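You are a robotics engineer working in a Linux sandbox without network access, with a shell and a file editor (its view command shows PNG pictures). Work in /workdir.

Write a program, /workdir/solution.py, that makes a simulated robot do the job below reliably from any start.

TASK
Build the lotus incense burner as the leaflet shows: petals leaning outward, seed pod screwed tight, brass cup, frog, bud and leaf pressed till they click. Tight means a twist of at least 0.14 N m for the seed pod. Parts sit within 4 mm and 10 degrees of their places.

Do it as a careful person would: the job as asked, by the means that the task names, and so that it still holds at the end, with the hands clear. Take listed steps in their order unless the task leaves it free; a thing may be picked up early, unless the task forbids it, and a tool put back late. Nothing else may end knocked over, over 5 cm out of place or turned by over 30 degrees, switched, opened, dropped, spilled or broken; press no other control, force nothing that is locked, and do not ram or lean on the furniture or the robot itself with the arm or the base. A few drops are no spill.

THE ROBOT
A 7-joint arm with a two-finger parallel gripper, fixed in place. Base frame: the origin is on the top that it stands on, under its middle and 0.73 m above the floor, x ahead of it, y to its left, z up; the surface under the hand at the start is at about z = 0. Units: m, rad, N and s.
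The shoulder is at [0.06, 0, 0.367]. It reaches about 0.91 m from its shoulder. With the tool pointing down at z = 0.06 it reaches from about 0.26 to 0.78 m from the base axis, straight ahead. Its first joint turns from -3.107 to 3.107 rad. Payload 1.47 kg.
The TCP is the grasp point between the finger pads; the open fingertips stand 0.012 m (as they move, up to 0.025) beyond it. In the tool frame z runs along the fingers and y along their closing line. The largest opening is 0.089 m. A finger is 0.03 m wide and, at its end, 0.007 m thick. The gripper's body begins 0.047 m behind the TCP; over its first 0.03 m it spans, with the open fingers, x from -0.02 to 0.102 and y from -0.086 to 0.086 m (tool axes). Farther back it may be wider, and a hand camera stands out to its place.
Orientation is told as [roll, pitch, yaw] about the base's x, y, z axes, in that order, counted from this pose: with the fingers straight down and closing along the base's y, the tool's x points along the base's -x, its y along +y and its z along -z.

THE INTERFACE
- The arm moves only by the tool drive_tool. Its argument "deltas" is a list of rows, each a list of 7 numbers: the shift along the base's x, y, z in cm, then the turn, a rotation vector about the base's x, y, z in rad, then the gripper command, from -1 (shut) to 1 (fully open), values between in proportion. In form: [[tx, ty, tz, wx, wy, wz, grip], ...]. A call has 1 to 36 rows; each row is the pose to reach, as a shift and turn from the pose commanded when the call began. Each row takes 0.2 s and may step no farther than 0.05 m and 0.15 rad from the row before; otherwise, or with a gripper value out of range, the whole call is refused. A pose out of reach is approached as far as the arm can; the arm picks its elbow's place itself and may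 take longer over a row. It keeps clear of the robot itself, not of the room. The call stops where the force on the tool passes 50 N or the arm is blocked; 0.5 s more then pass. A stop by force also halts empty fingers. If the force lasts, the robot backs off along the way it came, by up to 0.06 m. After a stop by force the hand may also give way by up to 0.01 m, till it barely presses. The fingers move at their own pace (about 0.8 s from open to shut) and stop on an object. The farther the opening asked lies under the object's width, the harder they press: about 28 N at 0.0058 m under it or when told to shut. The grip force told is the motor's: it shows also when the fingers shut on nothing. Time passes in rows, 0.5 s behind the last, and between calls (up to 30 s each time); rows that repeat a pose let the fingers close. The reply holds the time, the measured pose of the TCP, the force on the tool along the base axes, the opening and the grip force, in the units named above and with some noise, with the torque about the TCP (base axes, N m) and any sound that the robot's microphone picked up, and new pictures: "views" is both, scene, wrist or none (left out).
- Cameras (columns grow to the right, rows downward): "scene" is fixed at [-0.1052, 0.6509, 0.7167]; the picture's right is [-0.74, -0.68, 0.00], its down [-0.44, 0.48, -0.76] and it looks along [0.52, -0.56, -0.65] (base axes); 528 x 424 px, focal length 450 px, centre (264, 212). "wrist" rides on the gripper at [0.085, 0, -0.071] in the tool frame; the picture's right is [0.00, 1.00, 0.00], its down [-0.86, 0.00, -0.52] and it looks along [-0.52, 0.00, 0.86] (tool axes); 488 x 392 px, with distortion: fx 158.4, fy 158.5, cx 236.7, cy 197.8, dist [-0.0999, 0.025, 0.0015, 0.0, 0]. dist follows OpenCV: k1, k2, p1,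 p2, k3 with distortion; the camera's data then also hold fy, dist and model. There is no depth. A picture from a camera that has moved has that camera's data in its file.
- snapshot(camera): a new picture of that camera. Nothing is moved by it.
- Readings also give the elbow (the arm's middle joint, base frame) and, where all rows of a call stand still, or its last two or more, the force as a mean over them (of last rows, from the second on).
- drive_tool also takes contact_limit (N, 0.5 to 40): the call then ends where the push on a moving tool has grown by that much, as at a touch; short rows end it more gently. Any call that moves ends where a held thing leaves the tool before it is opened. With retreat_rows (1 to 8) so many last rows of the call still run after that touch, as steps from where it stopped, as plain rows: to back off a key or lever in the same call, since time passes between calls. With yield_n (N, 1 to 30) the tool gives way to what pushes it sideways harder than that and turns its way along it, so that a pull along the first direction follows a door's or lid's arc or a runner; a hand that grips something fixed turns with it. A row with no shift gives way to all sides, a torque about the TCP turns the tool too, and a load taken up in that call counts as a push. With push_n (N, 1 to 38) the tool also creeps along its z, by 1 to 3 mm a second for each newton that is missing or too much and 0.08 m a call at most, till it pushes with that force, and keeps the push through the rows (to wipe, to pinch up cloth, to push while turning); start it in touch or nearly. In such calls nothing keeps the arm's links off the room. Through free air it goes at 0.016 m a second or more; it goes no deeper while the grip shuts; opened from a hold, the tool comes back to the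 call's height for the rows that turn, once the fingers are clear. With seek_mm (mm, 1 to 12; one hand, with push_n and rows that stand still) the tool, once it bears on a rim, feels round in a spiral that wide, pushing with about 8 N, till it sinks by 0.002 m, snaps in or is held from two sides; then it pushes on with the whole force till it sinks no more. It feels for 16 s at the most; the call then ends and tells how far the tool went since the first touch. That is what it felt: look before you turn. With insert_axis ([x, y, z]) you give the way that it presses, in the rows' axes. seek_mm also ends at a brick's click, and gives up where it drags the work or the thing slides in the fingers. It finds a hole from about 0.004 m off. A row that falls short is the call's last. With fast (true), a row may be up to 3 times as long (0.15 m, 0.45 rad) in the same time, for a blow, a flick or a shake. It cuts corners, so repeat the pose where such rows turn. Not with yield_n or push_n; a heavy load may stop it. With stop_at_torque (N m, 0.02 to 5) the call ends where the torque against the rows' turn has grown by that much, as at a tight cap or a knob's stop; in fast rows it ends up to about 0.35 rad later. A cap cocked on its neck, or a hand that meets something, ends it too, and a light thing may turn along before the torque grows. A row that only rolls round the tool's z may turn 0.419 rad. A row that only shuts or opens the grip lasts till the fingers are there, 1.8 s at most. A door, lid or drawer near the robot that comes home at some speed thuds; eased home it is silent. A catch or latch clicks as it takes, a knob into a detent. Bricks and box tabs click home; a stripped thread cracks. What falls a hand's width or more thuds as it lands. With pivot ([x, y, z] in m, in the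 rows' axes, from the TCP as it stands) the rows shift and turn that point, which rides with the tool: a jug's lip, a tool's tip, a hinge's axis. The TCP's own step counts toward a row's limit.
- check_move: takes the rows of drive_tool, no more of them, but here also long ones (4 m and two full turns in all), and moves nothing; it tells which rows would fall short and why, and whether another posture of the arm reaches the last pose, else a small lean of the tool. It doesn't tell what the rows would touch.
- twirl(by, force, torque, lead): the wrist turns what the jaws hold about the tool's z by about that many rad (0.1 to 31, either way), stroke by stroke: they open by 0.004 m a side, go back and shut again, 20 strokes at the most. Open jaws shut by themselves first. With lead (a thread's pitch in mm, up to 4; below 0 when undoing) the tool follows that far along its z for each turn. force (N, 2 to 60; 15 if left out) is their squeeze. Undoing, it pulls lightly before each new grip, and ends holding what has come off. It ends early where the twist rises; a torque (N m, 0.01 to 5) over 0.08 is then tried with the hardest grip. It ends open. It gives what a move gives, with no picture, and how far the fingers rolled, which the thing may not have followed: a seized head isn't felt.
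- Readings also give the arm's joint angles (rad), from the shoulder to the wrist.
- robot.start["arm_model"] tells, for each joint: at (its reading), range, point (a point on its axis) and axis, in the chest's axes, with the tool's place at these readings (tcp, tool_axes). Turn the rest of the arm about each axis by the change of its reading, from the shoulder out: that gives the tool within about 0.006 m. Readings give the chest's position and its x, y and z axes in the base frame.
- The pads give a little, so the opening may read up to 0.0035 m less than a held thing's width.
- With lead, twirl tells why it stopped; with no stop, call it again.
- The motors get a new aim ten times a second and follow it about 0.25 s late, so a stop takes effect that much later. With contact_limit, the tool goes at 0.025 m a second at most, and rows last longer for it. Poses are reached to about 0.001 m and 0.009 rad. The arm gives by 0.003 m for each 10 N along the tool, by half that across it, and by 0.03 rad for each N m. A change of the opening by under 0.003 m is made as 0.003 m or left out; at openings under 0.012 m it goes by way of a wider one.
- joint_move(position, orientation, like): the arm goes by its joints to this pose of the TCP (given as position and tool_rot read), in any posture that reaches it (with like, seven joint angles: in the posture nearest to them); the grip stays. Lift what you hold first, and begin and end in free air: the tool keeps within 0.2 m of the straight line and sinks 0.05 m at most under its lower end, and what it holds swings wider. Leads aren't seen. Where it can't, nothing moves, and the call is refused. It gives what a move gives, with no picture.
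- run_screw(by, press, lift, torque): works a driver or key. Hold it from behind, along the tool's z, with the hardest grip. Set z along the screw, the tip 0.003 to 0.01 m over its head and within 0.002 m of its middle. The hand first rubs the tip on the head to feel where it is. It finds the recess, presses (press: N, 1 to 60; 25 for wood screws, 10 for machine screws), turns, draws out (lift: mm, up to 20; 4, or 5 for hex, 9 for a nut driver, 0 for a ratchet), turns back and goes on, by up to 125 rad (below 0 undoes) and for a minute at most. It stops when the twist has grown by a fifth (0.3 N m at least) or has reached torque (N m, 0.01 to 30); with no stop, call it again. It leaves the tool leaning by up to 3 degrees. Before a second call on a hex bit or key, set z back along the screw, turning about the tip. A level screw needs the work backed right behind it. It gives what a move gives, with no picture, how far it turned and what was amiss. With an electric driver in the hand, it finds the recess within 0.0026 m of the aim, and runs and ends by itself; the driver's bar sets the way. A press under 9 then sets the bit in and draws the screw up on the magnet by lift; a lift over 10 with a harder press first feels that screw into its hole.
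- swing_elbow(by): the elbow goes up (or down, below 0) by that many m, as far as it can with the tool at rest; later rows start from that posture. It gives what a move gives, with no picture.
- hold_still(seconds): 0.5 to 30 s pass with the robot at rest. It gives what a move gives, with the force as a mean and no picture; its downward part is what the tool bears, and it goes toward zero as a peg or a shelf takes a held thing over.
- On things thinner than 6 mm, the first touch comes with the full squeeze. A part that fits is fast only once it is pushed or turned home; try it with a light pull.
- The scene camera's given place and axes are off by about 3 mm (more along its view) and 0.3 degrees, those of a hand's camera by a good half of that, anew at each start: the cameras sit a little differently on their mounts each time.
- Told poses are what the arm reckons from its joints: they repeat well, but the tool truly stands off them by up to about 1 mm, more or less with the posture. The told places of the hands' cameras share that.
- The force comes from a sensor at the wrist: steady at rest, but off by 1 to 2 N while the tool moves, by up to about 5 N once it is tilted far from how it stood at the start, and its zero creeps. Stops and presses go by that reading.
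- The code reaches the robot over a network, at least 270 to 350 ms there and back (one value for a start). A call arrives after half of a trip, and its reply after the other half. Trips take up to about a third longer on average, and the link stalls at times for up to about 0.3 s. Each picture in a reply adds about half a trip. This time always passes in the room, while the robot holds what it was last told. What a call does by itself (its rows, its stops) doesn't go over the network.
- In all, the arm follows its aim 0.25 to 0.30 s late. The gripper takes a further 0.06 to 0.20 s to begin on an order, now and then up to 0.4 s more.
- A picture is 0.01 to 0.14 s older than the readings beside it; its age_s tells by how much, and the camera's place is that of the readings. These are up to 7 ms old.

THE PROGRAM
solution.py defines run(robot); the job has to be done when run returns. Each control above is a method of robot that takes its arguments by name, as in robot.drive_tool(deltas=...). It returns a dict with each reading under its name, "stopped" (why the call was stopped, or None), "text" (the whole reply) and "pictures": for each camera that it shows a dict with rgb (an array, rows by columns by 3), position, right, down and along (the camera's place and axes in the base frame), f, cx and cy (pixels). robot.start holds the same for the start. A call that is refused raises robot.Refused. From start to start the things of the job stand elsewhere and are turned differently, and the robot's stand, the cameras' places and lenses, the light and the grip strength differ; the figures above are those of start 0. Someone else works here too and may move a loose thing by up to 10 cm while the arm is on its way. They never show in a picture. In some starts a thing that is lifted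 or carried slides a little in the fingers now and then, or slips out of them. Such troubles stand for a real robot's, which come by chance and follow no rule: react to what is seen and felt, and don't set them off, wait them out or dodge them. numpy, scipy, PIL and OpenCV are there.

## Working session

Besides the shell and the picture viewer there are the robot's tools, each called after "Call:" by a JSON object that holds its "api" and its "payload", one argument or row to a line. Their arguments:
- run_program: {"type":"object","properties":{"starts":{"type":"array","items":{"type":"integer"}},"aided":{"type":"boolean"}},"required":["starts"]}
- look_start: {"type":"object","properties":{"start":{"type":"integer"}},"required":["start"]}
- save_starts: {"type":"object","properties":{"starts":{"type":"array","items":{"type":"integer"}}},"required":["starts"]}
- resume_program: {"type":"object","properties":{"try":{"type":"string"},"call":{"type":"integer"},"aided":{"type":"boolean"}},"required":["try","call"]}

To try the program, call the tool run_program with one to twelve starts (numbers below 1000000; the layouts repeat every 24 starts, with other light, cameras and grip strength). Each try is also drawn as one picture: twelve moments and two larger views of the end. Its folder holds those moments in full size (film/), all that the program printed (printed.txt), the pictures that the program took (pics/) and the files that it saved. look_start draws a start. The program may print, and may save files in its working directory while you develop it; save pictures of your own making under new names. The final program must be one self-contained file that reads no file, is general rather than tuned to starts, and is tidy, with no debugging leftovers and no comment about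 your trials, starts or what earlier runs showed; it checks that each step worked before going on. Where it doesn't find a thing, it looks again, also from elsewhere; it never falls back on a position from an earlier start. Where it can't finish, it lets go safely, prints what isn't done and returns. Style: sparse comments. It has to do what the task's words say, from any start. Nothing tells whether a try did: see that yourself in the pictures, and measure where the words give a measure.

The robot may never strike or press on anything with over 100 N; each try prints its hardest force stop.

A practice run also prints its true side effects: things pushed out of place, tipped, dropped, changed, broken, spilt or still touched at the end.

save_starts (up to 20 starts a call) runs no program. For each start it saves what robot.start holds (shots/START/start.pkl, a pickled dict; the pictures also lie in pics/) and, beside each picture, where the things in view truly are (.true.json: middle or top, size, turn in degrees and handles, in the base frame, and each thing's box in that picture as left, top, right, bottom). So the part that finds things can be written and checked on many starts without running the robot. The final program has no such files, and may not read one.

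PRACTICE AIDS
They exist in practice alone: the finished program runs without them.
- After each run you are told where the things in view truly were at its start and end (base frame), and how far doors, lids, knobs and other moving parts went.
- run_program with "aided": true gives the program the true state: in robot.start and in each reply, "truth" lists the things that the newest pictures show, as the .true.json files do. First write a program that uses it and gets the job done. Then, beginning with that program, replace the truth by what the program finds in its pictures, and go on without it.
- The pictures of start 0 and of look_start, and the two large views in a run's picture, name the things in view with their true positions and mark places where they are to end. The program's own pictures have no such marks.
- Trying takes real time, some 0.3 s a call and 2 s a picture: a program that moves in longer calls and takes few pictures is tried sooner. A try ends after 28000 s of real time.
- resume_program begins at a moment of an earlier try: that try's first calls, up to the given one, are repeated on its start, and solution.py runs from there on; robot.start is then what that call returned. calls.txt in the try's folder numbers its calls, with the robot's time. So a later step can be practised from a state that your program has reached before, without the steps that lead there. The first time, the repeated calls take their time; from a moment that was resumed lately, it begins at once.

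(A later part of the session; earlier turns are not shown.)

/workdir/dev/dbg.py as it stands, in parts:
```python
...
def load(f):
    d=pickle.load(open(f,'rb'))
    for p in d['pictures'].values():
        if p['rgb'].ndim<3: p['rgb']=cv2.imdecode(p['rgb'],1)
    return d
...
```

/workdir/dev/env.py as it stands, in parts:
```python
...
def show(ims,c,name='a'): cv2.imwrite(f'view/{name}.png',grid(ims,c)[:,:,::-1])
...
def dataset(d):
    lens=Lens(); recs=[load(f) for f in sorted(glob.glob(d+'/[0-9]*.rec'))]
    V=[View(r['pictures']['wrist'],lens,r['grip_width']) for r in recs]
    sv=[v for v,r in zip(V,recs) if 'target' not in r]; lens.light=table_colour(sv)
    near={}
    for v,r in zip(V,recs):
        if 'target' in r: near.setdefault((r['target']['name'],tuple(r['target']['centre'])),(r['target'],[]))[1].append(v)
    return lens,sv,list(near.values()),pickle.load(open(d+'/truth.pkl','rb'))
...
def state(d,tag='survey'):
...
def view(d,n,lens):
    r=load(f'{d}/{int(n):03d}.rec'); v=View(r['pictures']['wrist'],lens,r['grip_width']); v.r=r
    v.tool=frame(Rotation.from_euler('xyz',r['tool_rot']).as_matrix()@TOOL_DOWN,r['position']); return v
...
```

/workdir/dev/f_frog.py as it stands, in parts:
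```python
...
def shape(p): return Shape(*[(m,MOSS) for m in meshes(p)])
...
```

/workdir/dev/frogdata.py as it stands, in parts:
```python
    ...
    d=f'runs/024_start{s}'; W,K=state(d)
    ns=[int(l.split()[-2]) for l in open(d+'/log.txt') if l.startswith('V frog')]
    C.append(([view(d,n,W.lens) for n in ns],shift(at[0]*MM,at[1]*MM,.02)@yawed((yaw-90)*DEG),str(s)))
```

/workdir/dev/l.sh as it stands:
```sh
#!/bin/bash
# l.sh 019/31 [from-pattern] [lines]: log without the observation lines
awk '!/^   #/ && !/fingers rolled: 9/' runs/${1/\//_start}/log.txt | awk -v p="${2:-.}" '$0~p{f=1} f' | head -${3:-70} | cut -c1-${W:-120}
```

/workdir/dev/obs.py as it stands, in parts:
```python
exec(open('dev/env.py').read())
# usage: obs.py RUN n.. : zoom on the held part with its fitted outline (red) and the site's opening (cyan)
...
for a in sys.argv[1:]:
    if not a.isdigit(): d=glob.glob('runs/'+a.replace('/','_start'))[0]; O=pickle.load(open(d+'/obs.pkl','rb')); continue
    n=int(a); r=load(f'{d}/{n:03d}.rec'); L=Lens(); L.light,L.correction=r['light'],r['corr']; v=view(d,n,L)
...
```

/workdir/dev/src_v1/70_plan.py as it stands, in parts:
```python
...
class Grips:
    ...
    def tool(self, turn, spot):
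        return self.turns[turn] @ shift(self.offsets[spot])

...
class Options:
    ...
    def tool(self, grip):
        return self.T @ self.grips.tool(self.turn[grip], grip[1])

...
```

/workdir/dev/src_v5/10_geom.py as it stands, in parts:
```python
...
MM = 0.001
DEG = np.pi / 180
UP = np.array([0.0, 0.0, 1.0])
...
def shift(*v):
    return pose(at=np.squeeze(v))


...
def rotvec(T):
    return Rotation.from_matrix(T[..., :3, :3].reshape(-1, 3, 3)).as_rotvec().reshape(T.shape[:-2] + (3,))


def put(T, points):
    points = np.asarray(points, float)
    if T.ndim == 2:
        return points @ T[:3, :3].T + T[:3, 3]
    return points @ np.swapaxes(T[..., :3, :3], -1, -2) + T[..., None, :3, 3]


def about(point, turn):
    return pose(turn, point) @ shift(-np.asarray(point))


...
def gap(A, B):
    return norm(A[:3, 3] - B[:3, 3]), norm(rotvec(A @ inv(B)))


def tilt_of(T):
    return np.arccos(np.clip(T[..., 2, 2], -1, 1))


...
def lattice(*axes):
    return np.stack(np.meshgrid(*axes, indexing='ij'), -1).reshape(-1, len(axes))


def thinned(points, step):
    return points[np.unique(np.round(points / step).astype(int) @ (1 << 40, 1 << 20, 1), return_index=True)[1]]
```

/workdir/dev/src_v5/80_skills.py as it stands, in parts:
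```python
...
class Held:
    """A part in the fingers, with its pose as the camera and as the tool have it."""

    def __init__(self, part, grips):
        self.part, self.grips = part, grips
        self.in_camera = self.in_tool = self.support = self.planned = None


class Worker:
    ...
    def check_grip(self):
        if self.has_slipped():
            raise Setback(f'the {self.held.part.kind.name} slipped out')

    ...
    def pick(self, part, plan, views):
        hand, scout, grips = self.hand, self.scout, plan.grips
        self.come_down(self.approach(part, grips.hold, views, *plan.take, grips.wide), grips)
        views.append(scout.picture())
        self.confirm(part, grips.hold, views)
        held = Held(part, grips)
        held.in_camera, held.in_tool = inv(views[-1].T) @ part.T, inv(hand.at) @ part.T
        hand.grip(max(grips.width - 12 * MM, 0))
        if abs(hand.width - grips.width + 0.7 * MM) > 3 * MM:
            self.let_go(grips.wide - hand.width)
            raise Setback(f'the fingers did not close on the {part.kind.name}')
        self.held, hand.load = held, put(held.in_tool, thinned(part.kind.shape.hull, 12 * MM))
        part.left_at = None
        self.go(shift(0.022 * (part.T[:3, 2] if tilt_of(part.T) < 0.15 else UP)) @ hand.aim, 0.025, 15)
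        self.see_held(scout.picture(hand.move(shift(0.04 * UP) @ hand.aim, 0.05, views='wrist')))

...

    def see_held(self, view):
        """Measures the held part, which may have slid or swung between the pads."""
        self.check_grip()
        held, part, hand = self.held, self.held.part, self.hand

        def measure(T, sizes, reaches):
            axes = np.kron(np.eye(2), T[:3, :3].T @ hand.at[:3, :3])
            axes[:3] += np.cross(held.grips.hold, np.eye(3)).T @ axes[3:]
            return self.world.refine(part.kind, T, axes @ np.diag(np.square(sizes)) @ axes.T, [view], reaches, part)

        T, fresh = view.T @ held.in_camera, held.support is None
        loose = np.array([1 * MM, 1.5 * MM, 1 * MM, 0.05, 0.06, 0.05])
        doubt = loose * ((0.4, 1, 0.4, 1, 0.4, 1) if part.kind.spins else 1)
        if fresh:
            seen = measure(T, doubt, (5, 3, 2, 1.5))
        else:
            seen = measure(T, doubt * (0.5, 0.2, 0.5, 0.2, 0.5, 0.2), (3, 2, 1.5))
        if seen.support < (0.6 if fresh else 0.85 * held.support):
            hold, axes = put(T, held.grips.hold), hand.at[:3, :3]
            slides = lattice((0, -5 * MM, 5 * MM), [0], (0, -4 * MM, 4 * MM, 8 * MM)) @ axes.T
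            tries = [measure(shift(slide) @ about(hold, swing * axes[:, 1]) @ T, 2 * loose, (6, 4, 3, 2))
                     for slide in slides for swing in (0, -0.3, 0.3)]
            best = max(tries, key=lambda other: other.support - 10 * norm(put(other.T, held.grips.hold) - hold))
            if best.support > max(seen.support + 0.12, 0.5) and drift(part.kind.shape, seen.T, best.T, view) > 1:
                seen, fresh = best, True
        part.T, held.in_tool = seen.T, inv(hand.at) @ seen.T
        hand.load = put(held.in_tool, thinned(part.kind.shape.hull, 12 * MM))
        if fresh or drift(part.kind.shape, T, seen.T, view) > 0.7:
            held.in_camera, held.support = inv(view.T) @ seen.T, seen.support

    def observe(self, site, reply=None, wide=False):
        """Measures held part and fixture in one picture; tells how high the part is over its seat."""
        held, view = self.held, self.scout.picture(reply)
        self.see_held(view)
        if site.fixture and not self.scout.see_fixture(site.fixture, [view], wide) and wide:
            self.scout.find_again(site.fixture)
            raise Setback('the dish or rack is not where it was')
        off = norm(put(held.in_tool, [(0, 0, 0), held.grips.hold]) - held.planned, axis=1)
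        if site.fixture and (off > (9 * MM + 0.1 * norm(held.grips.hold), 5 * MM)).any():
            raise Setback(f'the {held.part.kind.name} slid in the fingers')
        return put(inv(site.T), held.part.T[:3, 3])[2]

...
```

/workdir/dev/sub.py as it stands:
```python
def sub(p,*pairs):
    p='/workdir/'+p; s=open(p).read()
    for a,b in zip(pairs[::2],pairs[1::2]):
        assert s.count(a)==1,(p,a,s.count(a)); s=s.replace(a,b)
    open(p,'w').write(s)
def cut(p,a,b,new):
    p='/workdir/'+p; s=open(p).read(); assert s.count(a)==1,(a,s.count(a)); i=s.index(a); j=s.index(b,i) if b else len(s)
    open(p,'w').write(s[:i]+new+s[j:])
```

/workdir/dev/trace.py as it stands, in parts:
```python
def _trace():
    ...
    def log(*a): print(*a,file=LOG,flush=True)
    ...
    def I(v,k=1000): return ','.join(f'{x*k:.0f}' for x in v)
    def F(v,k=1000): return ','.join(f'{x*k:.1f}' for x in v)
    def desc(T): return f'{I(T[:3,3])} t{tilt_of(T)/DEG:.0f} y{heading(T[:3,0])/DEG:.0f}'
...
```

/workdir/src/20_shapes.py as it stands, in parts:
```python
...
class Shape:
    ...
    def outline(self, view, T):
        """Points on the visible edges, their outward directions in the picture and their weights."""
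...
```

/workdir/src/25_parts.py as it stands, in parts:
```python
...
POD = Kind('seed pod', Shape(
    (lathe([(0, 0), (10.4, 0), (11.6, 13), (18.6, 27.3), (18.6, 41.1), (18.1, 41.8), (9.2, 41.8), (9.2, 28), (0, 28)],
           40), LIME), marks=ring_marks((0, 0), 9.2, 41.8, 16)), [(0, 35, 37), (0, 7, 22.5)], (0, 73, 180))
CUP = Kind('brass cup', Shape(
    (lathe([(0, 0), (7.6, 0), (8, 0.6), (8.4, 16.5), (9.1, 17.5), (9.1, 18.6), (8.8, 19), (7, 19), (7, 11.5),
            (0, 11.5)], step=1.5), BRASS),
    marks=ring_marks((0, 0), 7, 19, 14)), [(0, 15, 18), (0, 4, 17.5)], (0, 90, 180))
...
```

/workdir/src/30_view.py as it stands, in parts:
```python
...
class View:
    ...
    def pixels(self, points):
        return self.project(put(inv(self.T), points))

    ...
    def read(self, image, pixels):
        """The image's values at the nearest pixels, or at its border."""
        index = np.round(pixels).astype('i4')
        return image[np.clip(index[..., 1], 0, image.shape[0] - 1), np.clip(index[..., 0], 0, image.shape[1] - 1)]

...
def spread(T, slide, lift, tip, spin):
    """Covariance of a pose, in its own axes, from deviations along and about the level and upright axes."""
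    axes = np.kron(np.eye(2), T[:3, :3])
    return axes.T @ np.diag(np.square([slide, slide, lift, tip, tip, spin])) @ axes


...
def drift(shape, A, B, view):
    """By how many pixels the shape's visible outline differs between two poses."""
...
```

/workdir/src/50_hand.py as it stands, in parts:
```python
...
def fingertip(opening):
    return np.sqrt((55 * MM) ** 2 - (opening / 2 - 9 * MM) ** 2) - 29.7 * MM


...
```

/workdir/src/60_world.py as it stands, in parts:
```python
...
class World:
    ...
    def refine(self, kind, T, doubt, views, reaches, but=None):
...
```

```bash
cd /workdir; cat > /tmp/p2.py <<'EOF'
exec(open('dev/sub.py').read())
sub('src/80_skills.py','''    """A part in the fingers, with its pose as the camera and as the tool have it."""

    def __init__(self, part, grips):
        self.part, self.grips = part, grips
        self.in_camera = self.in_tool = self.support = self.planned = None
''','''    """A part in the fingers, with its pose as the camera and as the tool have it, and as it was first seen."""

    def __init__(self, part, grips, in_camera, in_tool):
        self.part, self.grips, self.in_camera, self.in_tool = part, grips, in_camera, in_tool
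        self.first = self.visible = self.planned = None
''',"""        held = Held(part, grips)
        held.in_camera, held.in_tool = inv(views[-1].T) @ part.T, inv(hand.at) @ part.T
""","""        held = Held(part, grips, inv(views[-1].T) @ part.T, inv(hand.at) @ part.T)
""")
cut('src/80_skills.py','    def see_held(','    def observe(','''    def see_held(self, view):
        """Measures the held part, which may have slid or swung between the pads."""
        self.check_grip()
        held, part, hand = self.held, self.held.part, self.hand
        T, axes, fresh = view.T @ held.in_camera, hand.at[:3, :3], held.first is None
        hold = put(T, held.grips.hold)

        def measure(guess, slide, turn, reaches):
            own = np.kron(np.eye(2), guess[:3, :3].T @ axes)
            own[:3] += np.cross(held.grips.hold, np.eye(3)).T @ own[3:]
            doubt = own @ np.diag(np.square(np.r_[np.multiply(slide, MM), turn])) @ own.T
            return self.world.refine(part.kind, guess, doubt, [view], reaches, part)

        def worth(other):
            change = 12 * norm(put(other.T, held.grips.hold) - hold) + 0.2 * gap(other.T, T)[1] * (not part.kind.round)
            change += 0.3 * norm(other.T[:3, 2] - T[:3, 2]) * part.kind.round
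            return other.support * min(other.visible / seen.visible, 1) - change

        if not fresh:
            seen = measure(T, (0.3, 0.2, 0.4), (0.008, 0.025, 0.008), (3, 2, 1.5))
        elif part.kind.spins:
            seen = measure(T, (0.4, 1.5, 0.4), (0.04, 0.025, 0.04), (5, 3, 2, 1.5))
        else:
            seen = measure(T, (1, 1.5, 1), (0.05, 0.06, 0.05), (5, 3, 2, 1.5))
        clear = seen.visible > (8 if fresh else 0.4 * held.visible)
        if clear and seen.support < 0.7:
            slides = np.vstack([np.outer((0, -7, -3.5, 3.5), UP), lattice((-4, 4), [0], (-3, 4)) @ axes.T]) * MM
            guesses = [shift(slide) @ about(hold, swing * axes[:, 1]) @ T for slide in slides for swing in (0, -0.3, 0.3)]
            tries = [measure(guess, (1.5, 1.5 if fresh else 0.4, 1.5), (0.05 if fresh else 0.02, 0.12, 0.05 if fresh else 0.02), (5, 4, 3, 2))
                     for guess in guesses]
            if not fresh:
                tries.append(measure(view.T @ held.first, (0.3, 0.2, 0.4), (0.008, 0.025, 0.008), (3, 2, 1.5)))
            best = max(tries, key=worth)
            if worth(best) > worth(seen) + 0.13 and best.support > 0.55:
                seen = best
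        trusted = clear and seen.support > 0.45
        part.T = seen.T if trusted else T
        held.in_tool = inv(hand.at) @ part.T
        hand.load = put(held.in_tool, thinned(part.kind.shape.hull, 12 * MM))
        if trusted and (fresh or drift(part.kind.shape, T, part.T, view) > 0.7):
            held.in_camera = inv(view.T) @ part.T
            held.first, held.visible = (held.in_camera, seen.visible) if fresh else (held.first, held.visible)

''')
EOF
python /tmp/p2.py; cat > dev/t_held.py <<'EOF'
exec(open('dev/env.py').read())
import re
# replay see_held on recorded pictures: t_held.py 025/48 [first held picture numbers]
d='runs/'+sys.argv[1].replace('/','_start'); want=[int(a) for a in sys.argv[2:]]
O=pickle.load(open(d+'/obs.pkl','rb')); L=open(d+'/log.txt').read().split('\n')
def F(v,k=1000): return ','.join(f'{x*k:.1f}' for x in v)
class H: pass
GR={}
tag=None
for i,l in enumerate(L):
    m=re.match(r'#(\d+) c\d+ t\d+ (\w+ ?\w*) (-?\d+),(-?\d+),(-?\d+)',l)
    if m: tag,name,at=m[1].zfill(3),m[2].strip(),np.array([int(m[k]) for k in(3,4,5)])*MM
    m=re.match(r'  held #(\d+) w([\d.]+)',l)
    if not m or (want and int(m[1]) not in want): continue
    n=int(m[1]); W,K=state(d,tag); part=min(W.parts,key=lambda p:norm(p.T[:3,3]-at)); kind=part.kind
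    G=H(); G.hold,G.width=min(kind.holds,key=lambda h:abs(h[1]-float(m[2])*MM))
    wk=Worker.__new__(Worker); wk.world=W; wk.hand=H(); wk.hand.width=G.width
    V=[view(d,k,W.lens) for k in (int(tag)-2,int(tag)-1,n-3,n-2,n-1)]
    part.T=W.refine(kind,part.T,spread(part.T,1.5*MM,1*MM,.04,.06),V,(3,2,1.5),part).T
    wk.held=Held(part,G,inv(V[-1].T)@part.T,inv(V[-1].tool)@part.T); T0=wk.held.in_camera
    ks=[n]
    for l2 in L[i+1:]:
        if re.match(r'#\d+ c|  found|TICK|  seated',l2): break
        m2=re.match(r'   #(\d+) ',l2)
        if m2: ks.append(int(m2[1]))
    out=[]; last=None
    for k in ks[:int(os.environ.get('M',14))]:
        v=view(d,k,W.lens); wk.hand.at=v.tool; wk.hand.width=v.r['grip_width']
        try: wk.see_held(v)
        except Setback: out.append('slip'); break
        s=W.refine(kind,part.T,np.eye(6)*1e-12,[v],(1.5,),part)
        C=inv(v.T)@part.T; tool=inv(v.tool)@v.T
        ch=tool[:3,:3]@(put(C,G.hold)-put(T0,G.hold)); rr=tool[:3,:3]@rotvec(C@inv(T0))
        o=f'#{k} s{s.support*100:.0f} v{s.visible:.0f}'
        if last is None or gap(C,last)[0]>.6*MM or gap(C,last)[1]>.025: o+=f' [{F(ch)} r{F(rr,1/DEG)}]'; last=C
        if k in O and O[k][2][2,3]>0 and abs(put(inv(O[k][2]),part.T[:3,3])[2])<.0135 and os.environ.get('H'): o+=f' h{put(inv(O[k][2]),part.T[:3,3])[2]*1000:.1f}'
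        out.append(o)
    print(kind.name,' | '.join(out),flush=True)
EOF
export OMP_NUM_THREADS=1; H=1 python dev/t_held.py 025/48 | head -3 & H=1 python dev/t_held.py 025/50 > /tmp/50.txt; wait; head -4 /tmp/50.txt
```

```text
seed pod #19 s82 v75 [-0.0,0.6,0.1 r0.0,0.5,-0.5] | #20 s81 v76 | #21 s84 v75 | #22 s83 v76 | #23 s80 v77 h4.9 | #24 s80 v76 h5.0
brass cup #38 s83 v35 [-0.2,0.1,-0.0 r1.0,2.0,-0.2] | #39 s84 v27 [-0.2,0.1,0.1 r1.1,3.9,-0.3] | #40 s72 v28 | #41 s70 v27 h10.4 | #42 s56 v13 h4.3 | #43 s76 v10 h1.4 | #44 s77 v10 h1.3 | #45 s78 v10 h1.3 | #46 s67 v27 h8.2 | #47 s67 v11 h2.0 | #48 s94 v27 [1.1,0.2,-1.7 r1.1,-2.2,-0.2] h3.5 | #49 s75 v43 [-0.3,0.1,-0.2 r1.6,-1.5,-0.3] h7.1 | #50 s79 v27 [-0.4,0.0,-0.5 r1.4,0.8,-0.4] h7.0 | #51 s76 v27 [-0.2,0.1,0.2 r1.1,4.6,-0.3] h8.2
brass cup #66 s54 v44 [0.0,-0.4,-0.1 r0.0,0.1,-0.0] | #67 s34 v44 [0.3,-0.5,0.5 r0.0,1.6,-0.0] | #68 s36 v44
seed pod #19 s82 v77 [0.1,-0.1,-0.0 r-0.1,1.1,0.0] | #20 s78 v78 | #21 s81 v78 | #22 s81 v78 | #23 s78 v77 h4.4 | #24 s80 v78 h4.3
brass cup #38 s81 v46 [-0.2,-0.6,-0.2 r0.5,0.3,-0.1] | #39 s76 v46 | #40 s78 v45 | #41 s62 v45 h9.4 | #42 s60 v29 h3.0 | #43 s62 v29 h2.9 | #44 s64 v40 h8.9 | #45 s63 v29 h2.8 | #46 s61 v29 h3.0 | #47 s61 v37 h8.2 | #48 s59 v29 h3.1 | #49 s61 v29 h2.5 | #50 s60 v29 h2.8 | #51 s63 v38 h8.6
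brass cup #65 s47 v41 [-0.2,-1.1,-0.0 r0.2,1.5,1.0] | #66 s73 v47 [3.2,-1.2,-4.9 r0.3,25.6,0.4] h5.7 | #67 s83 v46 h8.8
brass cup #77 s84 v40 [1.2,0.2,-1.7 r-0.2,-5.5,-0.6] | #78 s82 v40 | #79 s78 v40Traceback (most recent call last):
  File "/workdir/dev/t_held.py", line 38, in <module>
    print(kind.name,' | '.join(out),flush=True)
    ~~~~~^^^^^^^^^^^^^^^^^^^^^^^^^^^^^^^^^^^^^^
BrokenPipeError: [Errno 32] Broken pipe
Exception ignored on flushing sys.stdout:
BrokenPipeError: [Errno 32] Broken pipe
```

```bash
cd /workdir; export OMP_NUM_THREADS=1; sed -n '/^#3[0-9] c.*cup/,/^#6[0-9] c/p' runs/025_start50/log.txt | cut -c1-90 | head -40; cat > /tmp/a.py <<'EOF'
exec(open('dev/env.py').read())
for s,tag,n,ks in((50,'035',38,range(38,56)),(48,'035',38,range(38,53)),(51,'035',38,range(38,44))):
    d=f'runs/025_start{s}'; W,K=state(d,tag); p=[p for p in W.parts if p.kind is CUP][0]
    v=view(d,n-1,W.lens); it=inv(v.tool)@p.T
    print(s,p.T[:3,3]*1000,W.dish.T[:3,3]*1000,[f'{k}:{(view(d,k,W.lens).tool@it)[2,3]*1000-76.5:.1f}' for k in ks])
EOF
python /tmp/a.py
```

```text
#35 c89 t273 brass cup 156,-530,-0 t1 y23 m0.67 v2
  plan 0.8 dish 214,-241,77 t0 y-45 lean 7 8 pad -0,-0,23  out 0s
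  confirm #35 -0.4,0.2,-1.1
  held #38 w17.7 s0.73 -0.4,-0.4,21.8 -1,1,0
   #39 h80.5 0.4,0.2 r -0.7,0.8 s64 f83 F 0,-0,0 
   #40 h28.3 0.4,-0.1 r -0.1,0.6 s62 f85 F -0,-0,-0 
   #41 h11.2 2.4,-2.5 r -24.3,2.5 s48 f83 F -0,-0,0 
   #42 h3.4 1.4,-0.8 r -0.1,-0.3 s80 f81 F -0,-0,0 L3
   #43 h3.4 1.2,-0.8 r -0.1,-0.3 s74 f81 F -1,-1,0 L5
   #44 h9.6 0.4,0.2 r 0.1,-0.2 s62 f80 F -0,-0,0 
   #45 h3.3 0.8,-0.8 r 0.2,0.2 s71 f80 F 0,-1,-0 L3
   #46 h3.5 0.7,-0.6 r 0.2,0.2 s75 f80 F -0,-1,0 L5
   #47 h8.8 -0.4,0.1 r 0.3,0.3 s65 f81 F 0,-0,-0 
   #48 h3.6 0.7,-0.5 r -0.1,-0.3 s67 f79 F -1,-1,0 L3
   #49 h3.0 1.2,-1.1 r -0.1,-0.3 s80 f81 F 0,-0,1 L5
   #50 h3.3 0.9,-0.8 r -0.2,-0.3 s68 f79 F -1,-2,1 L9
   #51 h9.1 0.3,0.0 r -0.1,-0.5 s54 f81 F 0,-0,-0 
   #52 h3.5 0.7,-0.7 r 0.1,0.2 s72 f80 F -0,-0,0 L3
   #53 h3.1 1.0,-1.1 r 0.1,0.3 s88 f80 F -0,-0,0 L5
   #54 h3.1 1.0,-1.0 r 0.1,0.2 s71 f81 F 0,-0,0 L9
   #55 h9.3 -0.2,-0.5 r 0.2,0.1 s64 f80 F 0,-0,-0 
   #56 h4.9 -0.1,0.4 r -0.6,0.1 s67 f80 F -1,-1,0 L3
   #57 h3.9 0.5,-0.4 r -0.5,-0.0 s74 f79 F -1,-2,1 L5
   #58 h4.1 0.2,-0.2 r -0.5,-0.0 s78 f80 F -0,-1,1 L5
  seated #61 s0.32 m0.56/0.72 0.2,0.2,4.0 r -2.3,3.1,0.0
#62 c133 t364 brass cup 210,-248,86 t80 y47 m0.72 v2
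50 [ 155.61 -530.1    -0.08] [ 213.68 -241.47    0.02] ['38:-14.6', '39:81.4', '40:28.9', '41:10.6', '42:3.8', '43:3.7', '44:10.1', '45:3.6', '46:3.8', '47:9.2', '48:3.9', '49:3.3', '50:3.5', '51:9.7', '52:3.8', '53:3.4', '54:3.4', '55:9.7']
48 [ 172.77 -400.36   -0.09] [283.95  33.34   0.01] ['38:-15.1', '39:79.3', '40:27.7', '41:10.5', '42:4.3', '43:1.4', '44:1.3', '45:1.4', '46:8.0', '47:2.1', '48:2.1', '49:7.0', '50:6.4', '51:8.4', '52:6.5']
51 [ 339.27 -379.05   -0.15] [264.51  67.38  -0.  ] ['38:-14.5', '39:79.7', '40:29.1', '41:10.2', '42:1.4', '43:1.4']
```

```bash
cd /workdir; export OMP_NUM_THREADS=1; cat dev/mid.py; cat > /tmp/a.py <<'EOF'
exec(open('dev/env.py').read())
ims=[]
for s,ks in((50,(38,41,42,50,58,59)),(51,(38,40,41,42,43,44))):
    d=f'runs/025_start{s}'; W,K=state(d,'035'); p=[p for p in W.parts if p.kind is CUP][0]
    v=view(d,37,W.lens); it=inv(v.told)@p.T
    for k in ks:
        v=view(d,k,W.lens); T=v.told@it; pod=W.dish.T@shift(0,0,.041)
        P=CUP.shape.outline(v,T)[0][::3]; Q=POD.shape.outline(v,pod)[0][::3]
        c=v.pixels(put(T,[(0,0,.005)]))[0]
        N=300;kk=N/60; M=np.array([[kk,0,N/2-kk*c[0]],[0,kk,N/2-kk*c[1]]])
        im=cv2.warpAffine(np.clip(v.rgb*(150/v.lens.light),0,255).astype('u1'),M,(N,N),flags=cv2.INTER_CUBIC)
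        for uv,col in((v.pixels(put(T,P)),(255,0,0)),(v.pixels(put(pod,Q)),(0,0,255))):
            for q in uv@M[:,:2].T+M[:,2]: cv2.circle(im,tuple(int(x) for x in np.clip(q,-999,999)),1,col,-1)
        cv2.putText(im,f'{s}/{k}',(2,12),0,.45,(255,255,0),1); ims.append(im)
show(ims,6)
EOF
python /tmp/a.py
```

```text
exec(open('dev/env.py').read())
# mid.py RUN/START n.. : crops about the fingertips
ims=[]; N=int(os.environ.get('N',250)); H=int(os.environ.get('H',55))
for a in sys.argv[1:]:
    if '/' in a: d='runs/'+a.replace('/','_start'); continue
    r=load(f'{d}/{int(a):03d}.rec'); L=Lens(); L.light,L.correction=r['light'],r['corr']; v=view(d,a,L)
    c=v.pixels(put(v.tool,(0,0,.02))); k=N/2/H; M=np.array([[k,0,N/2-k*c[0]],[0,k,N/2-k*c[1]]])
    im=cv2.warpAffine(np.clip(v.rgb*(150/L.light),0,255).astype('u1'),M,(N,N),flags=cv2.INTER_CUBIC); cv2.putText(im,f'{a} w{r["grip_width"]*1000:.0f}',(2,12),0,.45,(255,255,0),1); ims.append(im)
show(ims,min(len(ims),int(os.environ.get('C',6))))
```

View /workdir/view/a.png

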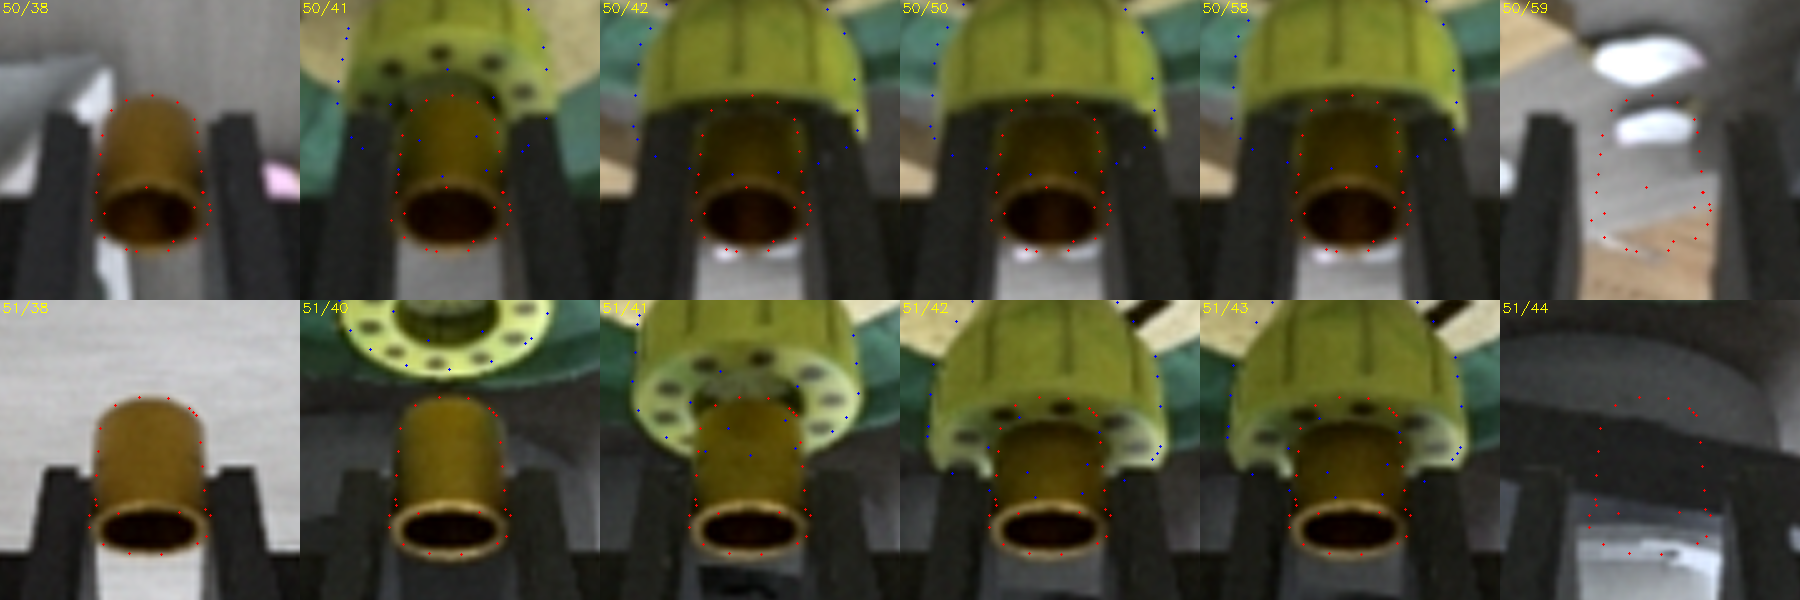

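```bash
cd /workdir; export OMP_NUM_THREADS=1; cat > /tmp/a.py <<'EOF'
exec(open('dev/env.py').read())
for s,ks in((50,(37,38,41,42,43,50,58)),(48,(37,38,42,43,47,50,52)),(51,(37,38,41,42,43)),(49,(37,38,41,42,43)),(52,(37,38,41,42,43)),(53,(37,38,41,42,43))):
    d=f'runs/025_start{s}'; W,K=state(d,'035'); p=[p for p in W.parts if p.kind is CUP][0]
    v=view(d,37,W.lens); it=inv(v.tool)@p.T; o=''
    for k in ks:
        v=view(d,k,W.lens); w=v.r['grip_width']; c=put(v.tool,lattice((-.015,.015),(-w/2,w/2,-w/2-.007,w/2+.007),[fingertip(w)]))
        i=c[:,2].argmin(); o+=f' | {k}: cup {(v.tool@it)[2,3]*1000-76.5:.1f} tip {c[i,2]*1000:.1f} w{w*1000:.1f} F{v.r["contact_force"][2]}'
    print(s,f'{180-tilt_of(v.tool)/DEG:.0f}',o)
EOF
python /tmp/a.py; grep -h -A3 "brass\|seed pod" runs/025_start50/printed.txt | head; ls runs/025_start50 | grep -v "rec\|state"
```

```text
50 28  | 37: cup -76.6 tip 9.5 w26.4 F0.5 | 38: cup -14.6 tip 71.4 w17.7 F0.0 | 41: cup 10.6 tip 96.0 w17.7 F0.1 | 42: cup 3.8 tip 83.8 w17.7 F0.5 | 43: cup 3.7 tip 83.8 w17.7 F0.5 | 50: cup 3.5 tip 83.6 w17.7 F1.4 | 58: cup 4.2 tip 84.4 w17.7 F0.8
48 24  | 37: cup -76.6 tip 9.1 w26.7 F-0.1 | 38: cup -15.1 tip 70.4 w18.1 F-0.5 | 42: cup 4.3 tip 89.2 w18.1 F0.2 | 43: cup 1.4 tip 86.3 w18.1 F0.5 | 47: cup 2.1 tip 88.2 w18.1 F1.2 | 50: cup 6.4 tip 88.8 w17.5 F0.6 | 52: cup 6.5 tip 88.9 w17.5 F0.9
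51 25  | 37: cup -76.6 tip 10.1 w26.6 F0.1 | 38: cup -14.5 tip 72.0 w17.8 F-0.3 | 41: cup 10.2 tip 96.4 w17.8 F0.0 | 42: cup 1.4 tip 87.6 w17.8 F1.1 | 43: cup 1.4 tip 87.6 w17.8 F2.0
Not done: the brass cup and the steps after it.
calls.txt
film
film.png
log.txt
obs.pkl
pics
printed.txt
solution.pyTraceback (most recent call last):
  File "/tmp/a.py", line 3, in <module>
    d=f'runs/025_start{s}'; W,K=state(d,'035'); p=[p for p in W.parts if p.kind is CUP][0]
                                ~~~~~^^^^^^^^^
  File "<string>", line 36, in state
FileNotFoundError: [Errno 2] No such file or directory: 'runs/025_start49/035.state'
```

```bash
cd /workdir; export OMP_NUM_THREADS=1; (M=8 H=1 python dev/t_held.py 025/51 > /tmp/51.txt) & (M=14 H=1 python dev/t_held.py 025/53 > /tmp/53.txt;  M=10 H=1 python dev/t_held.py 025/49 > /tmp/49.txt); wait; cat /tmp/51.txt /tmp/53.txt /tmp/49.txt | sed -E 's/ v[0-9]+//g; s/ \| #[0-9]+ /|/g; s/ petal//; s/([0-9])\.[0-9]([],])/\1\2/g' | cut -c1-190
```

```text
seed pod #18 s81 [0,-0,-0.1 r-0,0,-0]|s82|s81|s81|s78 h12.4|s81 [0,-0,-0.2 r-0,-0,-0] h4.8|s79 h4.8
brass cup #38 s75 [-0,-0,-0.1 r-0,0,0]|s88|s82|s87 [0,-0,-1.0 r0,-3,-0] h10.8|s74 [-0,-0,0.2 r-0,0,0] h0.8|s70 h0.8
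pink #54 s79 [-0,0,-0.1 r0,0,-0]|s83|s77|s80|s77 h1.0|s81 h0.9
pink #66 s88 [0,0,0.1 r0,0,0]|s91|s94|s90|s85 h4.5|s87 h2.3|s85 h2.1
pink #79 s87 [0,0,-1.4 r-0,1,-0]|s91|s96|s81|s86 h11.2|s7 h1.6|s4 h1.6
pink #98 s91 [0,0,-0.5 r-0,0,-0]|s87|s89 h7.3
pink #121 s81 [-0,0,0.3 r2,-1,-0]|s85|s87|s82|s84 h10.7|s82 h10.6|s85|s82 h10.4
pink #156 s92 [-0,0,-0.1 r0,1,-0]|s86|s78|s77|s81 h0.4|s85 h0.5
pink #169 s83 [-0,0,0.2 r2,-0,0]|s93|s84|s83|s84 h1.1|s88 h1.0
pink #181 s83 [-0,0,0.4 r0,1,-0]|s88|s88|s83|s73 h0.1|s71 h0.1
pink #199 s93 [0,0,-0.4 r1,0,-0]|s95|s90 h7.5
pink #211 s84 [0,0,0.2 r0,-1,-1]|s87|s91|s85|s85 h6.6|s84 h-0.0|s84 h-0.1
pink #224 s84 [-0,0,0.5 r0,1,0]|s82|s90|s93|s95 h0.1|s96 h0.0
pink #239 s80 [0,-0,0.0 r-0,-1,1]|s70|s78 [0,-0,-0.1 r-0,0,1]|s78|s77 h1.3|s77 h1.3
white #251 s78 [-0,-0,-0.2 r-0,1,-1]|s85 [-0,-0,0.3 r0,-1,-0]|s72 [-0,-0,0.6 r0,-0,-0]|s69|s79 h0.1|s81 h0.1
white #263 s82 [-0,0,0.4 r0,0,0]|s84|s89|s74|s84 h1.5|s86 h1.4
white #283 s84 [-0,0,-0.4 r0,1,-2]|s74|s73|s86 [-0,0,-0.1 r0,-0,-1]|s74 h10.8|s73 h10.8|s76|s86 h2.2
white #299 s81 [0,0,0.1 r0,-0,-0]|s77|s74|s78|s75 h2.3|s75 h2.4
white #313 s79 [-0,0,0.0 r0,-0,0]|s81|s75|s76|s72 h1.6|s72 h1.6
white #331 s85 [0,0,0.8 r1,0,1]|s87|s90|s62|s44 h12.0|s52|s51 h9.3|s47 h9.4
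white #390 s87 [0,-0,1.0 r0,0,0]|s63|s72|s72|s90 h0.2|s90 h0.1
white #404 s79 [0,-0,0.1 r-0,-2,0]|s84 [0,-0,0.2 r-0,-0,0]|s79|s78|s75 h1.5|s81 h1.4
white #424 s75 [-0,-0,-0.5 r-0,0,-0]|s71|s65|s76|s78 h10.9|s73 h1.1|s72 h1.1
white #437 s74 [0,-0,0.4 r-0,-0,-0]|s83|s79|s86|s78 h1.1|s82 h1.1
seed pod #18 s86 [0,0,-0.2 r0,1,-0]|s80|s79|s78|s78 h4.5|s79 h4.6
brass cup #37 s82 [-0,0,-0.0 r2,1,-0]|s83|s80|s73 h9.4|s72 h3.6|s72 h3.5
pink #53 s94 [0,0,0.0 r0,-0,-0]|s87|s83|s82|s78 h10.4|s80 h10.3|s82|s75 h10.0|s78 h10.0|s81|s75 h10.0|s75 h10.0|s83|s80 h9.8
pink #170 s80 [0,0,-0.4 r-0,1,-1]|s67|s90|s83|s85 h8.4|s80 h4.2|s78 h3.6|s72 h1.3|s75 h1.4
pink #185 s93 [-0,-0,-1.0 r-0,0,-0]|s89|s94|s95|s90 h11.1|s80 h1.5|s80 h1.5
pink #198 s96 [0,0,0.2 r0,-0,-0]|s89|s91 h7.5
pink #216 s82 [-0,0,0.3 r-0,-0,-0]|s90|s82 h7.9
pink #230 s77 [-0,0,0.3 r0,0,0]|s85|s89|s83|s85 h11.3|s83 h3.0|s86 h2.7
pink #246 s93 [-0,-0,-0.3 r-0,0,-0]|s87|s77|s87|s75 h0.0|s83 [-0,-0,-0.3 r-0,-1,-0] h0.4
pink #270 s84 [0,0,0.2 r-0,-1,-0]|s88|s86|s79|s69 h0.6|s71 h0.6
pink #282 s94 [-0,-0,-0.1 r-0,0,0]|s92|s82 [-0,-0,-0.1 r-1,2,0]|s86 [-0,-0,-0.1 r-1,0,0]|s96 h0.2|s95 h0.2
pink #308 s95 [-0,1,0.0 r1,1,0]
seed pod #18 s85 [0,0,-0.1 r-0,1,-0]|s85|s82|s80|s83 h4.8|s83 h4.8
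brass cup #37 s83 [-0,0,0.1 r2,0,-0]|s82|s77|s76 h9.0|s83 h1.2|s83 h1.2|s83 h1.1|s79 h8.3|s83 h1.2|s84 h1.3
pink #57 s67 [0,0,-0.9 r0,-2,0]|s75 [0,0,-0.7 r-0,0,0]|s81|s93|s90 h1.8|s90 h1.8
pink #69 s92 [0,0,0.0 r0,0,-0]|s92|s73 h8.8
pink #81 s88 [-0,0,-0.2 r0,0,0]|s82|s90|s91|s80 h1.0|s80 h1.0
pink #93 s93 [-0,0,-0.6 r0,1,0]|s90|s97|s97|s94 h1.6|s94 h1.6
pink #108 s90 [-0,0,-0.6 r0,1,0]|s87|s76 h7.6
pink #128 s94 [0,0,-0.1 r-0,-1,0]|s87|s90|s89|s83 h0.8|s83 h0.7
pink #140 s94 [-0,0,-0.2 r1,0,0]|s82|s78|s89|s91 h0.9|s88 h1.0
pink #152 s90 [-0,0,0.1 r0,-0,-0]|s81|s91 h7.8
pink #183 s85 [0,0,0.2 r0,-0,-0]|s83|s86|s72|s75 h1.0|s75 h1.0
pink #195 s93 [-0,0,-0.3 r1,0,0]|s82 [-4,0,2.3 r-2,3,3]|s81|s79 h12.2|s82 h5.7|s82 h5.7|s76 h11.6|s79 h7.8|s80 h11.5|s81 h5.7
pink #259 s94 [-0,0,0.2 r0,0,0]
```

```bash
cd /workdir; cat > /tmp/a.py <<'EOF'
import re,glob,numpy as np,collections
S=collections.defaultdict(list)
for f in sorted(glob.glob('runs/025_*/log.txt')+glob.glob('runs/01[89]_*/log.txt')):
    L=open(f).read().split('\n'); name=None
    for i,l in enumerate(L):
        m=re.match(r'#(\d+) c\d+ t\d+ (\w+) \w* ?-?\d+,-?\d+,(-?\d+) t(\d+)',l)
        if m: name,t=m[2],int(m[4])
        m=re.match(r'  plan .* lean (\d+) \d+ pad (-?\d+),-?\d+,(\d+) (tab)?',l)
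        if m and name in('pink','white'):
            nx=[x for x in L[i+1:i+5] if not x.startswith('  confirm')][0]
            r='ok' if nx.startswith('  held') else 'MISS' if 'did not close' in nx else 'slip' if 'slipped' in nx else 'met' if 'met some' in nx else None
            if r: S[name,m[4] or '',int(m[3])].append(f'{r}' if r=='ok' else f'{r}({f[5:8]}/{f[14:16]},x{m[2]},l{m[1]},t{t})')
for k in sorted(S): print(k,S[k].count('ok'),[x for x in S[k] if x!='ok'])
EOF
python /tmp/a.py; python -c "
import numpy as np
for w in (34,45.5,11.7,15.7): print(w,np.sqrt(55**2-(w/2-9)**2)-29.7)"
```

```text
('pink', '', 14) 3 []
('pink', '', 17) 9 []
('pink', '', 19) 8 []
('pink', '', 20) 13 []
('pink', '', 21) 9 []
('pink', '', 22) 10 ['MISS(025/49,x-11,l47,t71)', 'MISS(025/51,x-0,l3,t69)', 'MISS(025/51,x4,l9,t69)']
('pink', 'tab', 23) 3 []
('white', '', 13) 2 []
('white', '', 16) 3 []
('white', '', 18) 3 []
('white', '', 19) 1 ['MISS(025/51,x0,l20,t45)', 'met(025/51,x4,l30,t45)']
('white', '', 20) 0 ['MISS(025/51,x0,l13,t45)', 'met(025/51,x4,l30,t45)', 'MISS(025/51,x-0,l13,t45)', 'MISS(025/51,x0,l14,t45)', 'MISS(025/51,x0,l13,t45)', 'MISS(025/51,x-0,l13,t46)']
('white', '', 21) 1 ['MISS(025/51,x-10,l13,t45)', 'MISS(025/51,x-11,l13,t45)', 'MISS(025/51,x-7,l12,t46)', 'MISS(025/51,x-10,l13,t46)', 'MISS(025/51,x-7,l12,t46)']
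34 24.715071441651165
45.5 23.553521010351982
11.7 25.20972136152213
15.7 25.287975958385662
```

```bash
cd /workdir; export OMP_NUM_THREADS=1; dev/l.sh 025/51 "^#274" 200 | grep -v "confirm\|seated\|refuses\|replan" | cut -c1-100 | head -75
```

```text
#274 c633 t1560 white petal 294,217,25 t45 y109 m0.91 v2
  plan 4.3 rack 202,263,20 t0 y-176 lean 13 48 pad -10,-0,21  out 2s
! #277 c646 advance the fingers did not close on the white petal
#280 c652 t1605 white petal 100,339,9 t50 y108 m0.90 v2
  plan 2.6 rack 197,337,20 t0 y-176 lean 8 42 pad 4,0,18  out 3s
  held #283 w44.8 s0.82 4.2,0.4,17.5 0,1,-2
#296 c683 t1671 white petal 197,336,21 t2 y-177 m0.61 v2
  plan -0.1 dish 225,93,27 t0 y145 lean 10 12 pad -11,-0,13  out 0s
  held #299 w45.1 s0.80 -11.1,0.5,12.5 0,-1,-1
#310 c716 t1747 white petal 269,379,21 t2 y-175 m0.52 v2
  plan 0.1 dish 227,39,27 t0 y-143 lean 16 18 pad -10,0,21  out 0s
  held #313 w45.9 s0.79 -10.5,0.3,20.9 1,0,1
#324 c744 t1813 white petal 241,467,25 t46 y-93 m0.90 v2
! no plan 0s
#326 c749 t1823 white petal 501,404,10 t50 y162 m0.89 v2
! no plan 0s
#328 c753 t1833 white petal 273,304,21 t2 y-177 m0.68 v2
  plan 0.1 dish 225,93,27 t0 y145 lean 16 18 pad 11,0,19  in 0s
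  held #331 w45.1 s0.85 11.1,-0.5,20.1 1,1,-0
! #377 c828 advance the white petal does not go in
#387 c847 t2028 white petal 273,304,22 t2 y-177 m0.71 v2
  plan 0.7 dish 227,38,27 t0 y-143 lean 11 12 pad 11,-0,13  in 0s
  held #390 w45.1 s0.88 11.7,-0.2,14.5 0,1,-1
! #391 c862 advance no free way for the arm
#401 c878 t2110 white petal 191,410,21 t2 y-176 m0.54 v2
  plan 0.7 dish 279,22,27 t0 y-71 lean 26 24 pad 0,-0,16  in 0s
  held #404 w44.8 s0.78 0.9,-0.1,16.4 -0,-3,0
TICK white petal #410 c901 t2163
#413 c905 t2171 white petal 290,215,25 t45 y111 m0.91 v2
  plan 7.0 rack 197,337,20 t0 y-176 lean 13 48 pad 0,0,20  out 2s
! #416 c918 advance the fingers did not close on the white petal
#419 c924 t2213 white petal 241,467,25 t45 y-93 m0.92 v2
! no plan 0s
#421 c930 t2227 white petal 501,403,10 t51 y162 m0.88 v2
  plan 4.8 rack 197,337,20 t0 y4 lean 27 24 pad -11,0,18  in 2s
  held #424 w45.1 s0.75 -11.2,-0.1,17.5 0,1,-1
#434 c960 t2292 white petal 197,337,21 t1 y4 m0.86 v2
  plan 0.5 dish 309,68,27 t0 y2 lean 19 18 pad -0,-0,16  out 0s
  held #437 w45.1 s0.73 0.6,0.0,16.1 1,-2,0
TICK white petal #443 c982 t2340
#446 c986 t2349 white petal 242,467,25 t45 y-94 m0.90 v2
! no plan 0s
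#448 c990 t2357 white petal 286,215,25 t45 y114 m0.91 v2
  plan 9.3 rack 192,411,20 t0 y4 lean 30 72 pad 4,-0,20  out 8s
! #449 c996 advance the hand met something
#452 c1002 t2391 white petal 286,215,25 t46 y113 m0.92 v2
  plan 10.7 spot 467,-202,12 t52 y120 lean 20 8 pad 0,0,19  in 8s
#454 c1006 t2408 white petal 242,467,25 t45 y-94 m0.92 v2
! no plan 0s
! drag -0,-55,0
    press 3 233.9,440.7,28.2 F -0,0,-1
    press 8 234.4,433.0,28.4 F -1,0,-0
#458 c1021 t2439 white petal 286,214,25 t45 y113 m0.91 v2
  plan 10.6 spot 467,-202,12 t52 y120 lean 20 8 pad 0,0,19  in 8s
#460 c1025 t2456 white petal 243,458,25 t45 y-94 m0.90 v2
  plan 7.8 rack 202,263,20 t0 y-176 lean 13 48 pad -11,0,21  out 8s
! #463 c1038 advance the fingers did not close on the white petal
#466 c1044 t2504 white petal 286,214,25 t45 y113 m0.92 v2
  plan 10.6 spot 467,-202,12 t52 y120 lean 20 8 pad 0,0,19  in 8s
#468 c1049 t2522 white petal 243,458,25 t45 y-90 m0.92 v2
! no plan 0s
! drag -14,-53,0
    press 3 237.0,430.0,28.2 F 0,-0,-2
    press 8 234.3,421.1,28.3 F -0,-0,-2
#472 c1063 t2550 white petal 241,452,25 t45 y-89 m0.92 v2
  plan 9.1 rack 202,263,20 t0 y-176 lean 13 48 pad -11,0,21  out 8s
#474 c1067 t2566 white petal 286,214,25 t45 y113 m0.92 v2
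  plan 10.5 spot 467,-202,12 t52 y120 lean 20 8 pad 0,0,19  in 8s
! #477 c1080 advance the fingers did not close on the white petal
#480 c1086 t2618 white petal 241,452,25 t46 y-89 m0.92 v2
! no plan 0s
#482 c1090 t2626 white petal 283,216,25 t45 y110 m0.92 v2
  plan 12.9 spot 242,263,32 t52 y120 lean 13 4 pad -0,-0,20  in 8s
! #485 c1104 advance the fingers did not close on the white petal
#488 c1110 t2677 white petal 241,451,25 t46 y-89 m0.91 v2
```

```bash
cd /workdir; export OMP_NUM_THREADS=1; C=6 H=60 N=280 python dev/mid.py 025/51 275 276 277 474 475 476 477 461 462 463 65 66; grep -n "" runs/025_start51/calls.txt | sed -n '1068,1082p' | cut -c1-200
```

```text
1068:1068 2581.4 s check_move
1069:1069 2583.9 s drive_tool
1070:1070 2585.1 s drive_tool
1071:1071 2588.2 s drive_tool
1072:1072 2591.7 s drive_tool
1073:1073 2593.1 s drive_tool
1074:1074 2594.4 s drive_tool
1075:1075 2595.5 s drive_tool
1076:1076 2597.9 s drive_tool
1077:1077 2600.6 s drive_tool
1078:1078 2602.9 s drive_tool
1079:1079 2604.6 s drive_tool
1080:1080 2606.9 s drive_tool
1081:1081 2609.9 s drive_tool
1082:1082 2612.7 s joint_move
```

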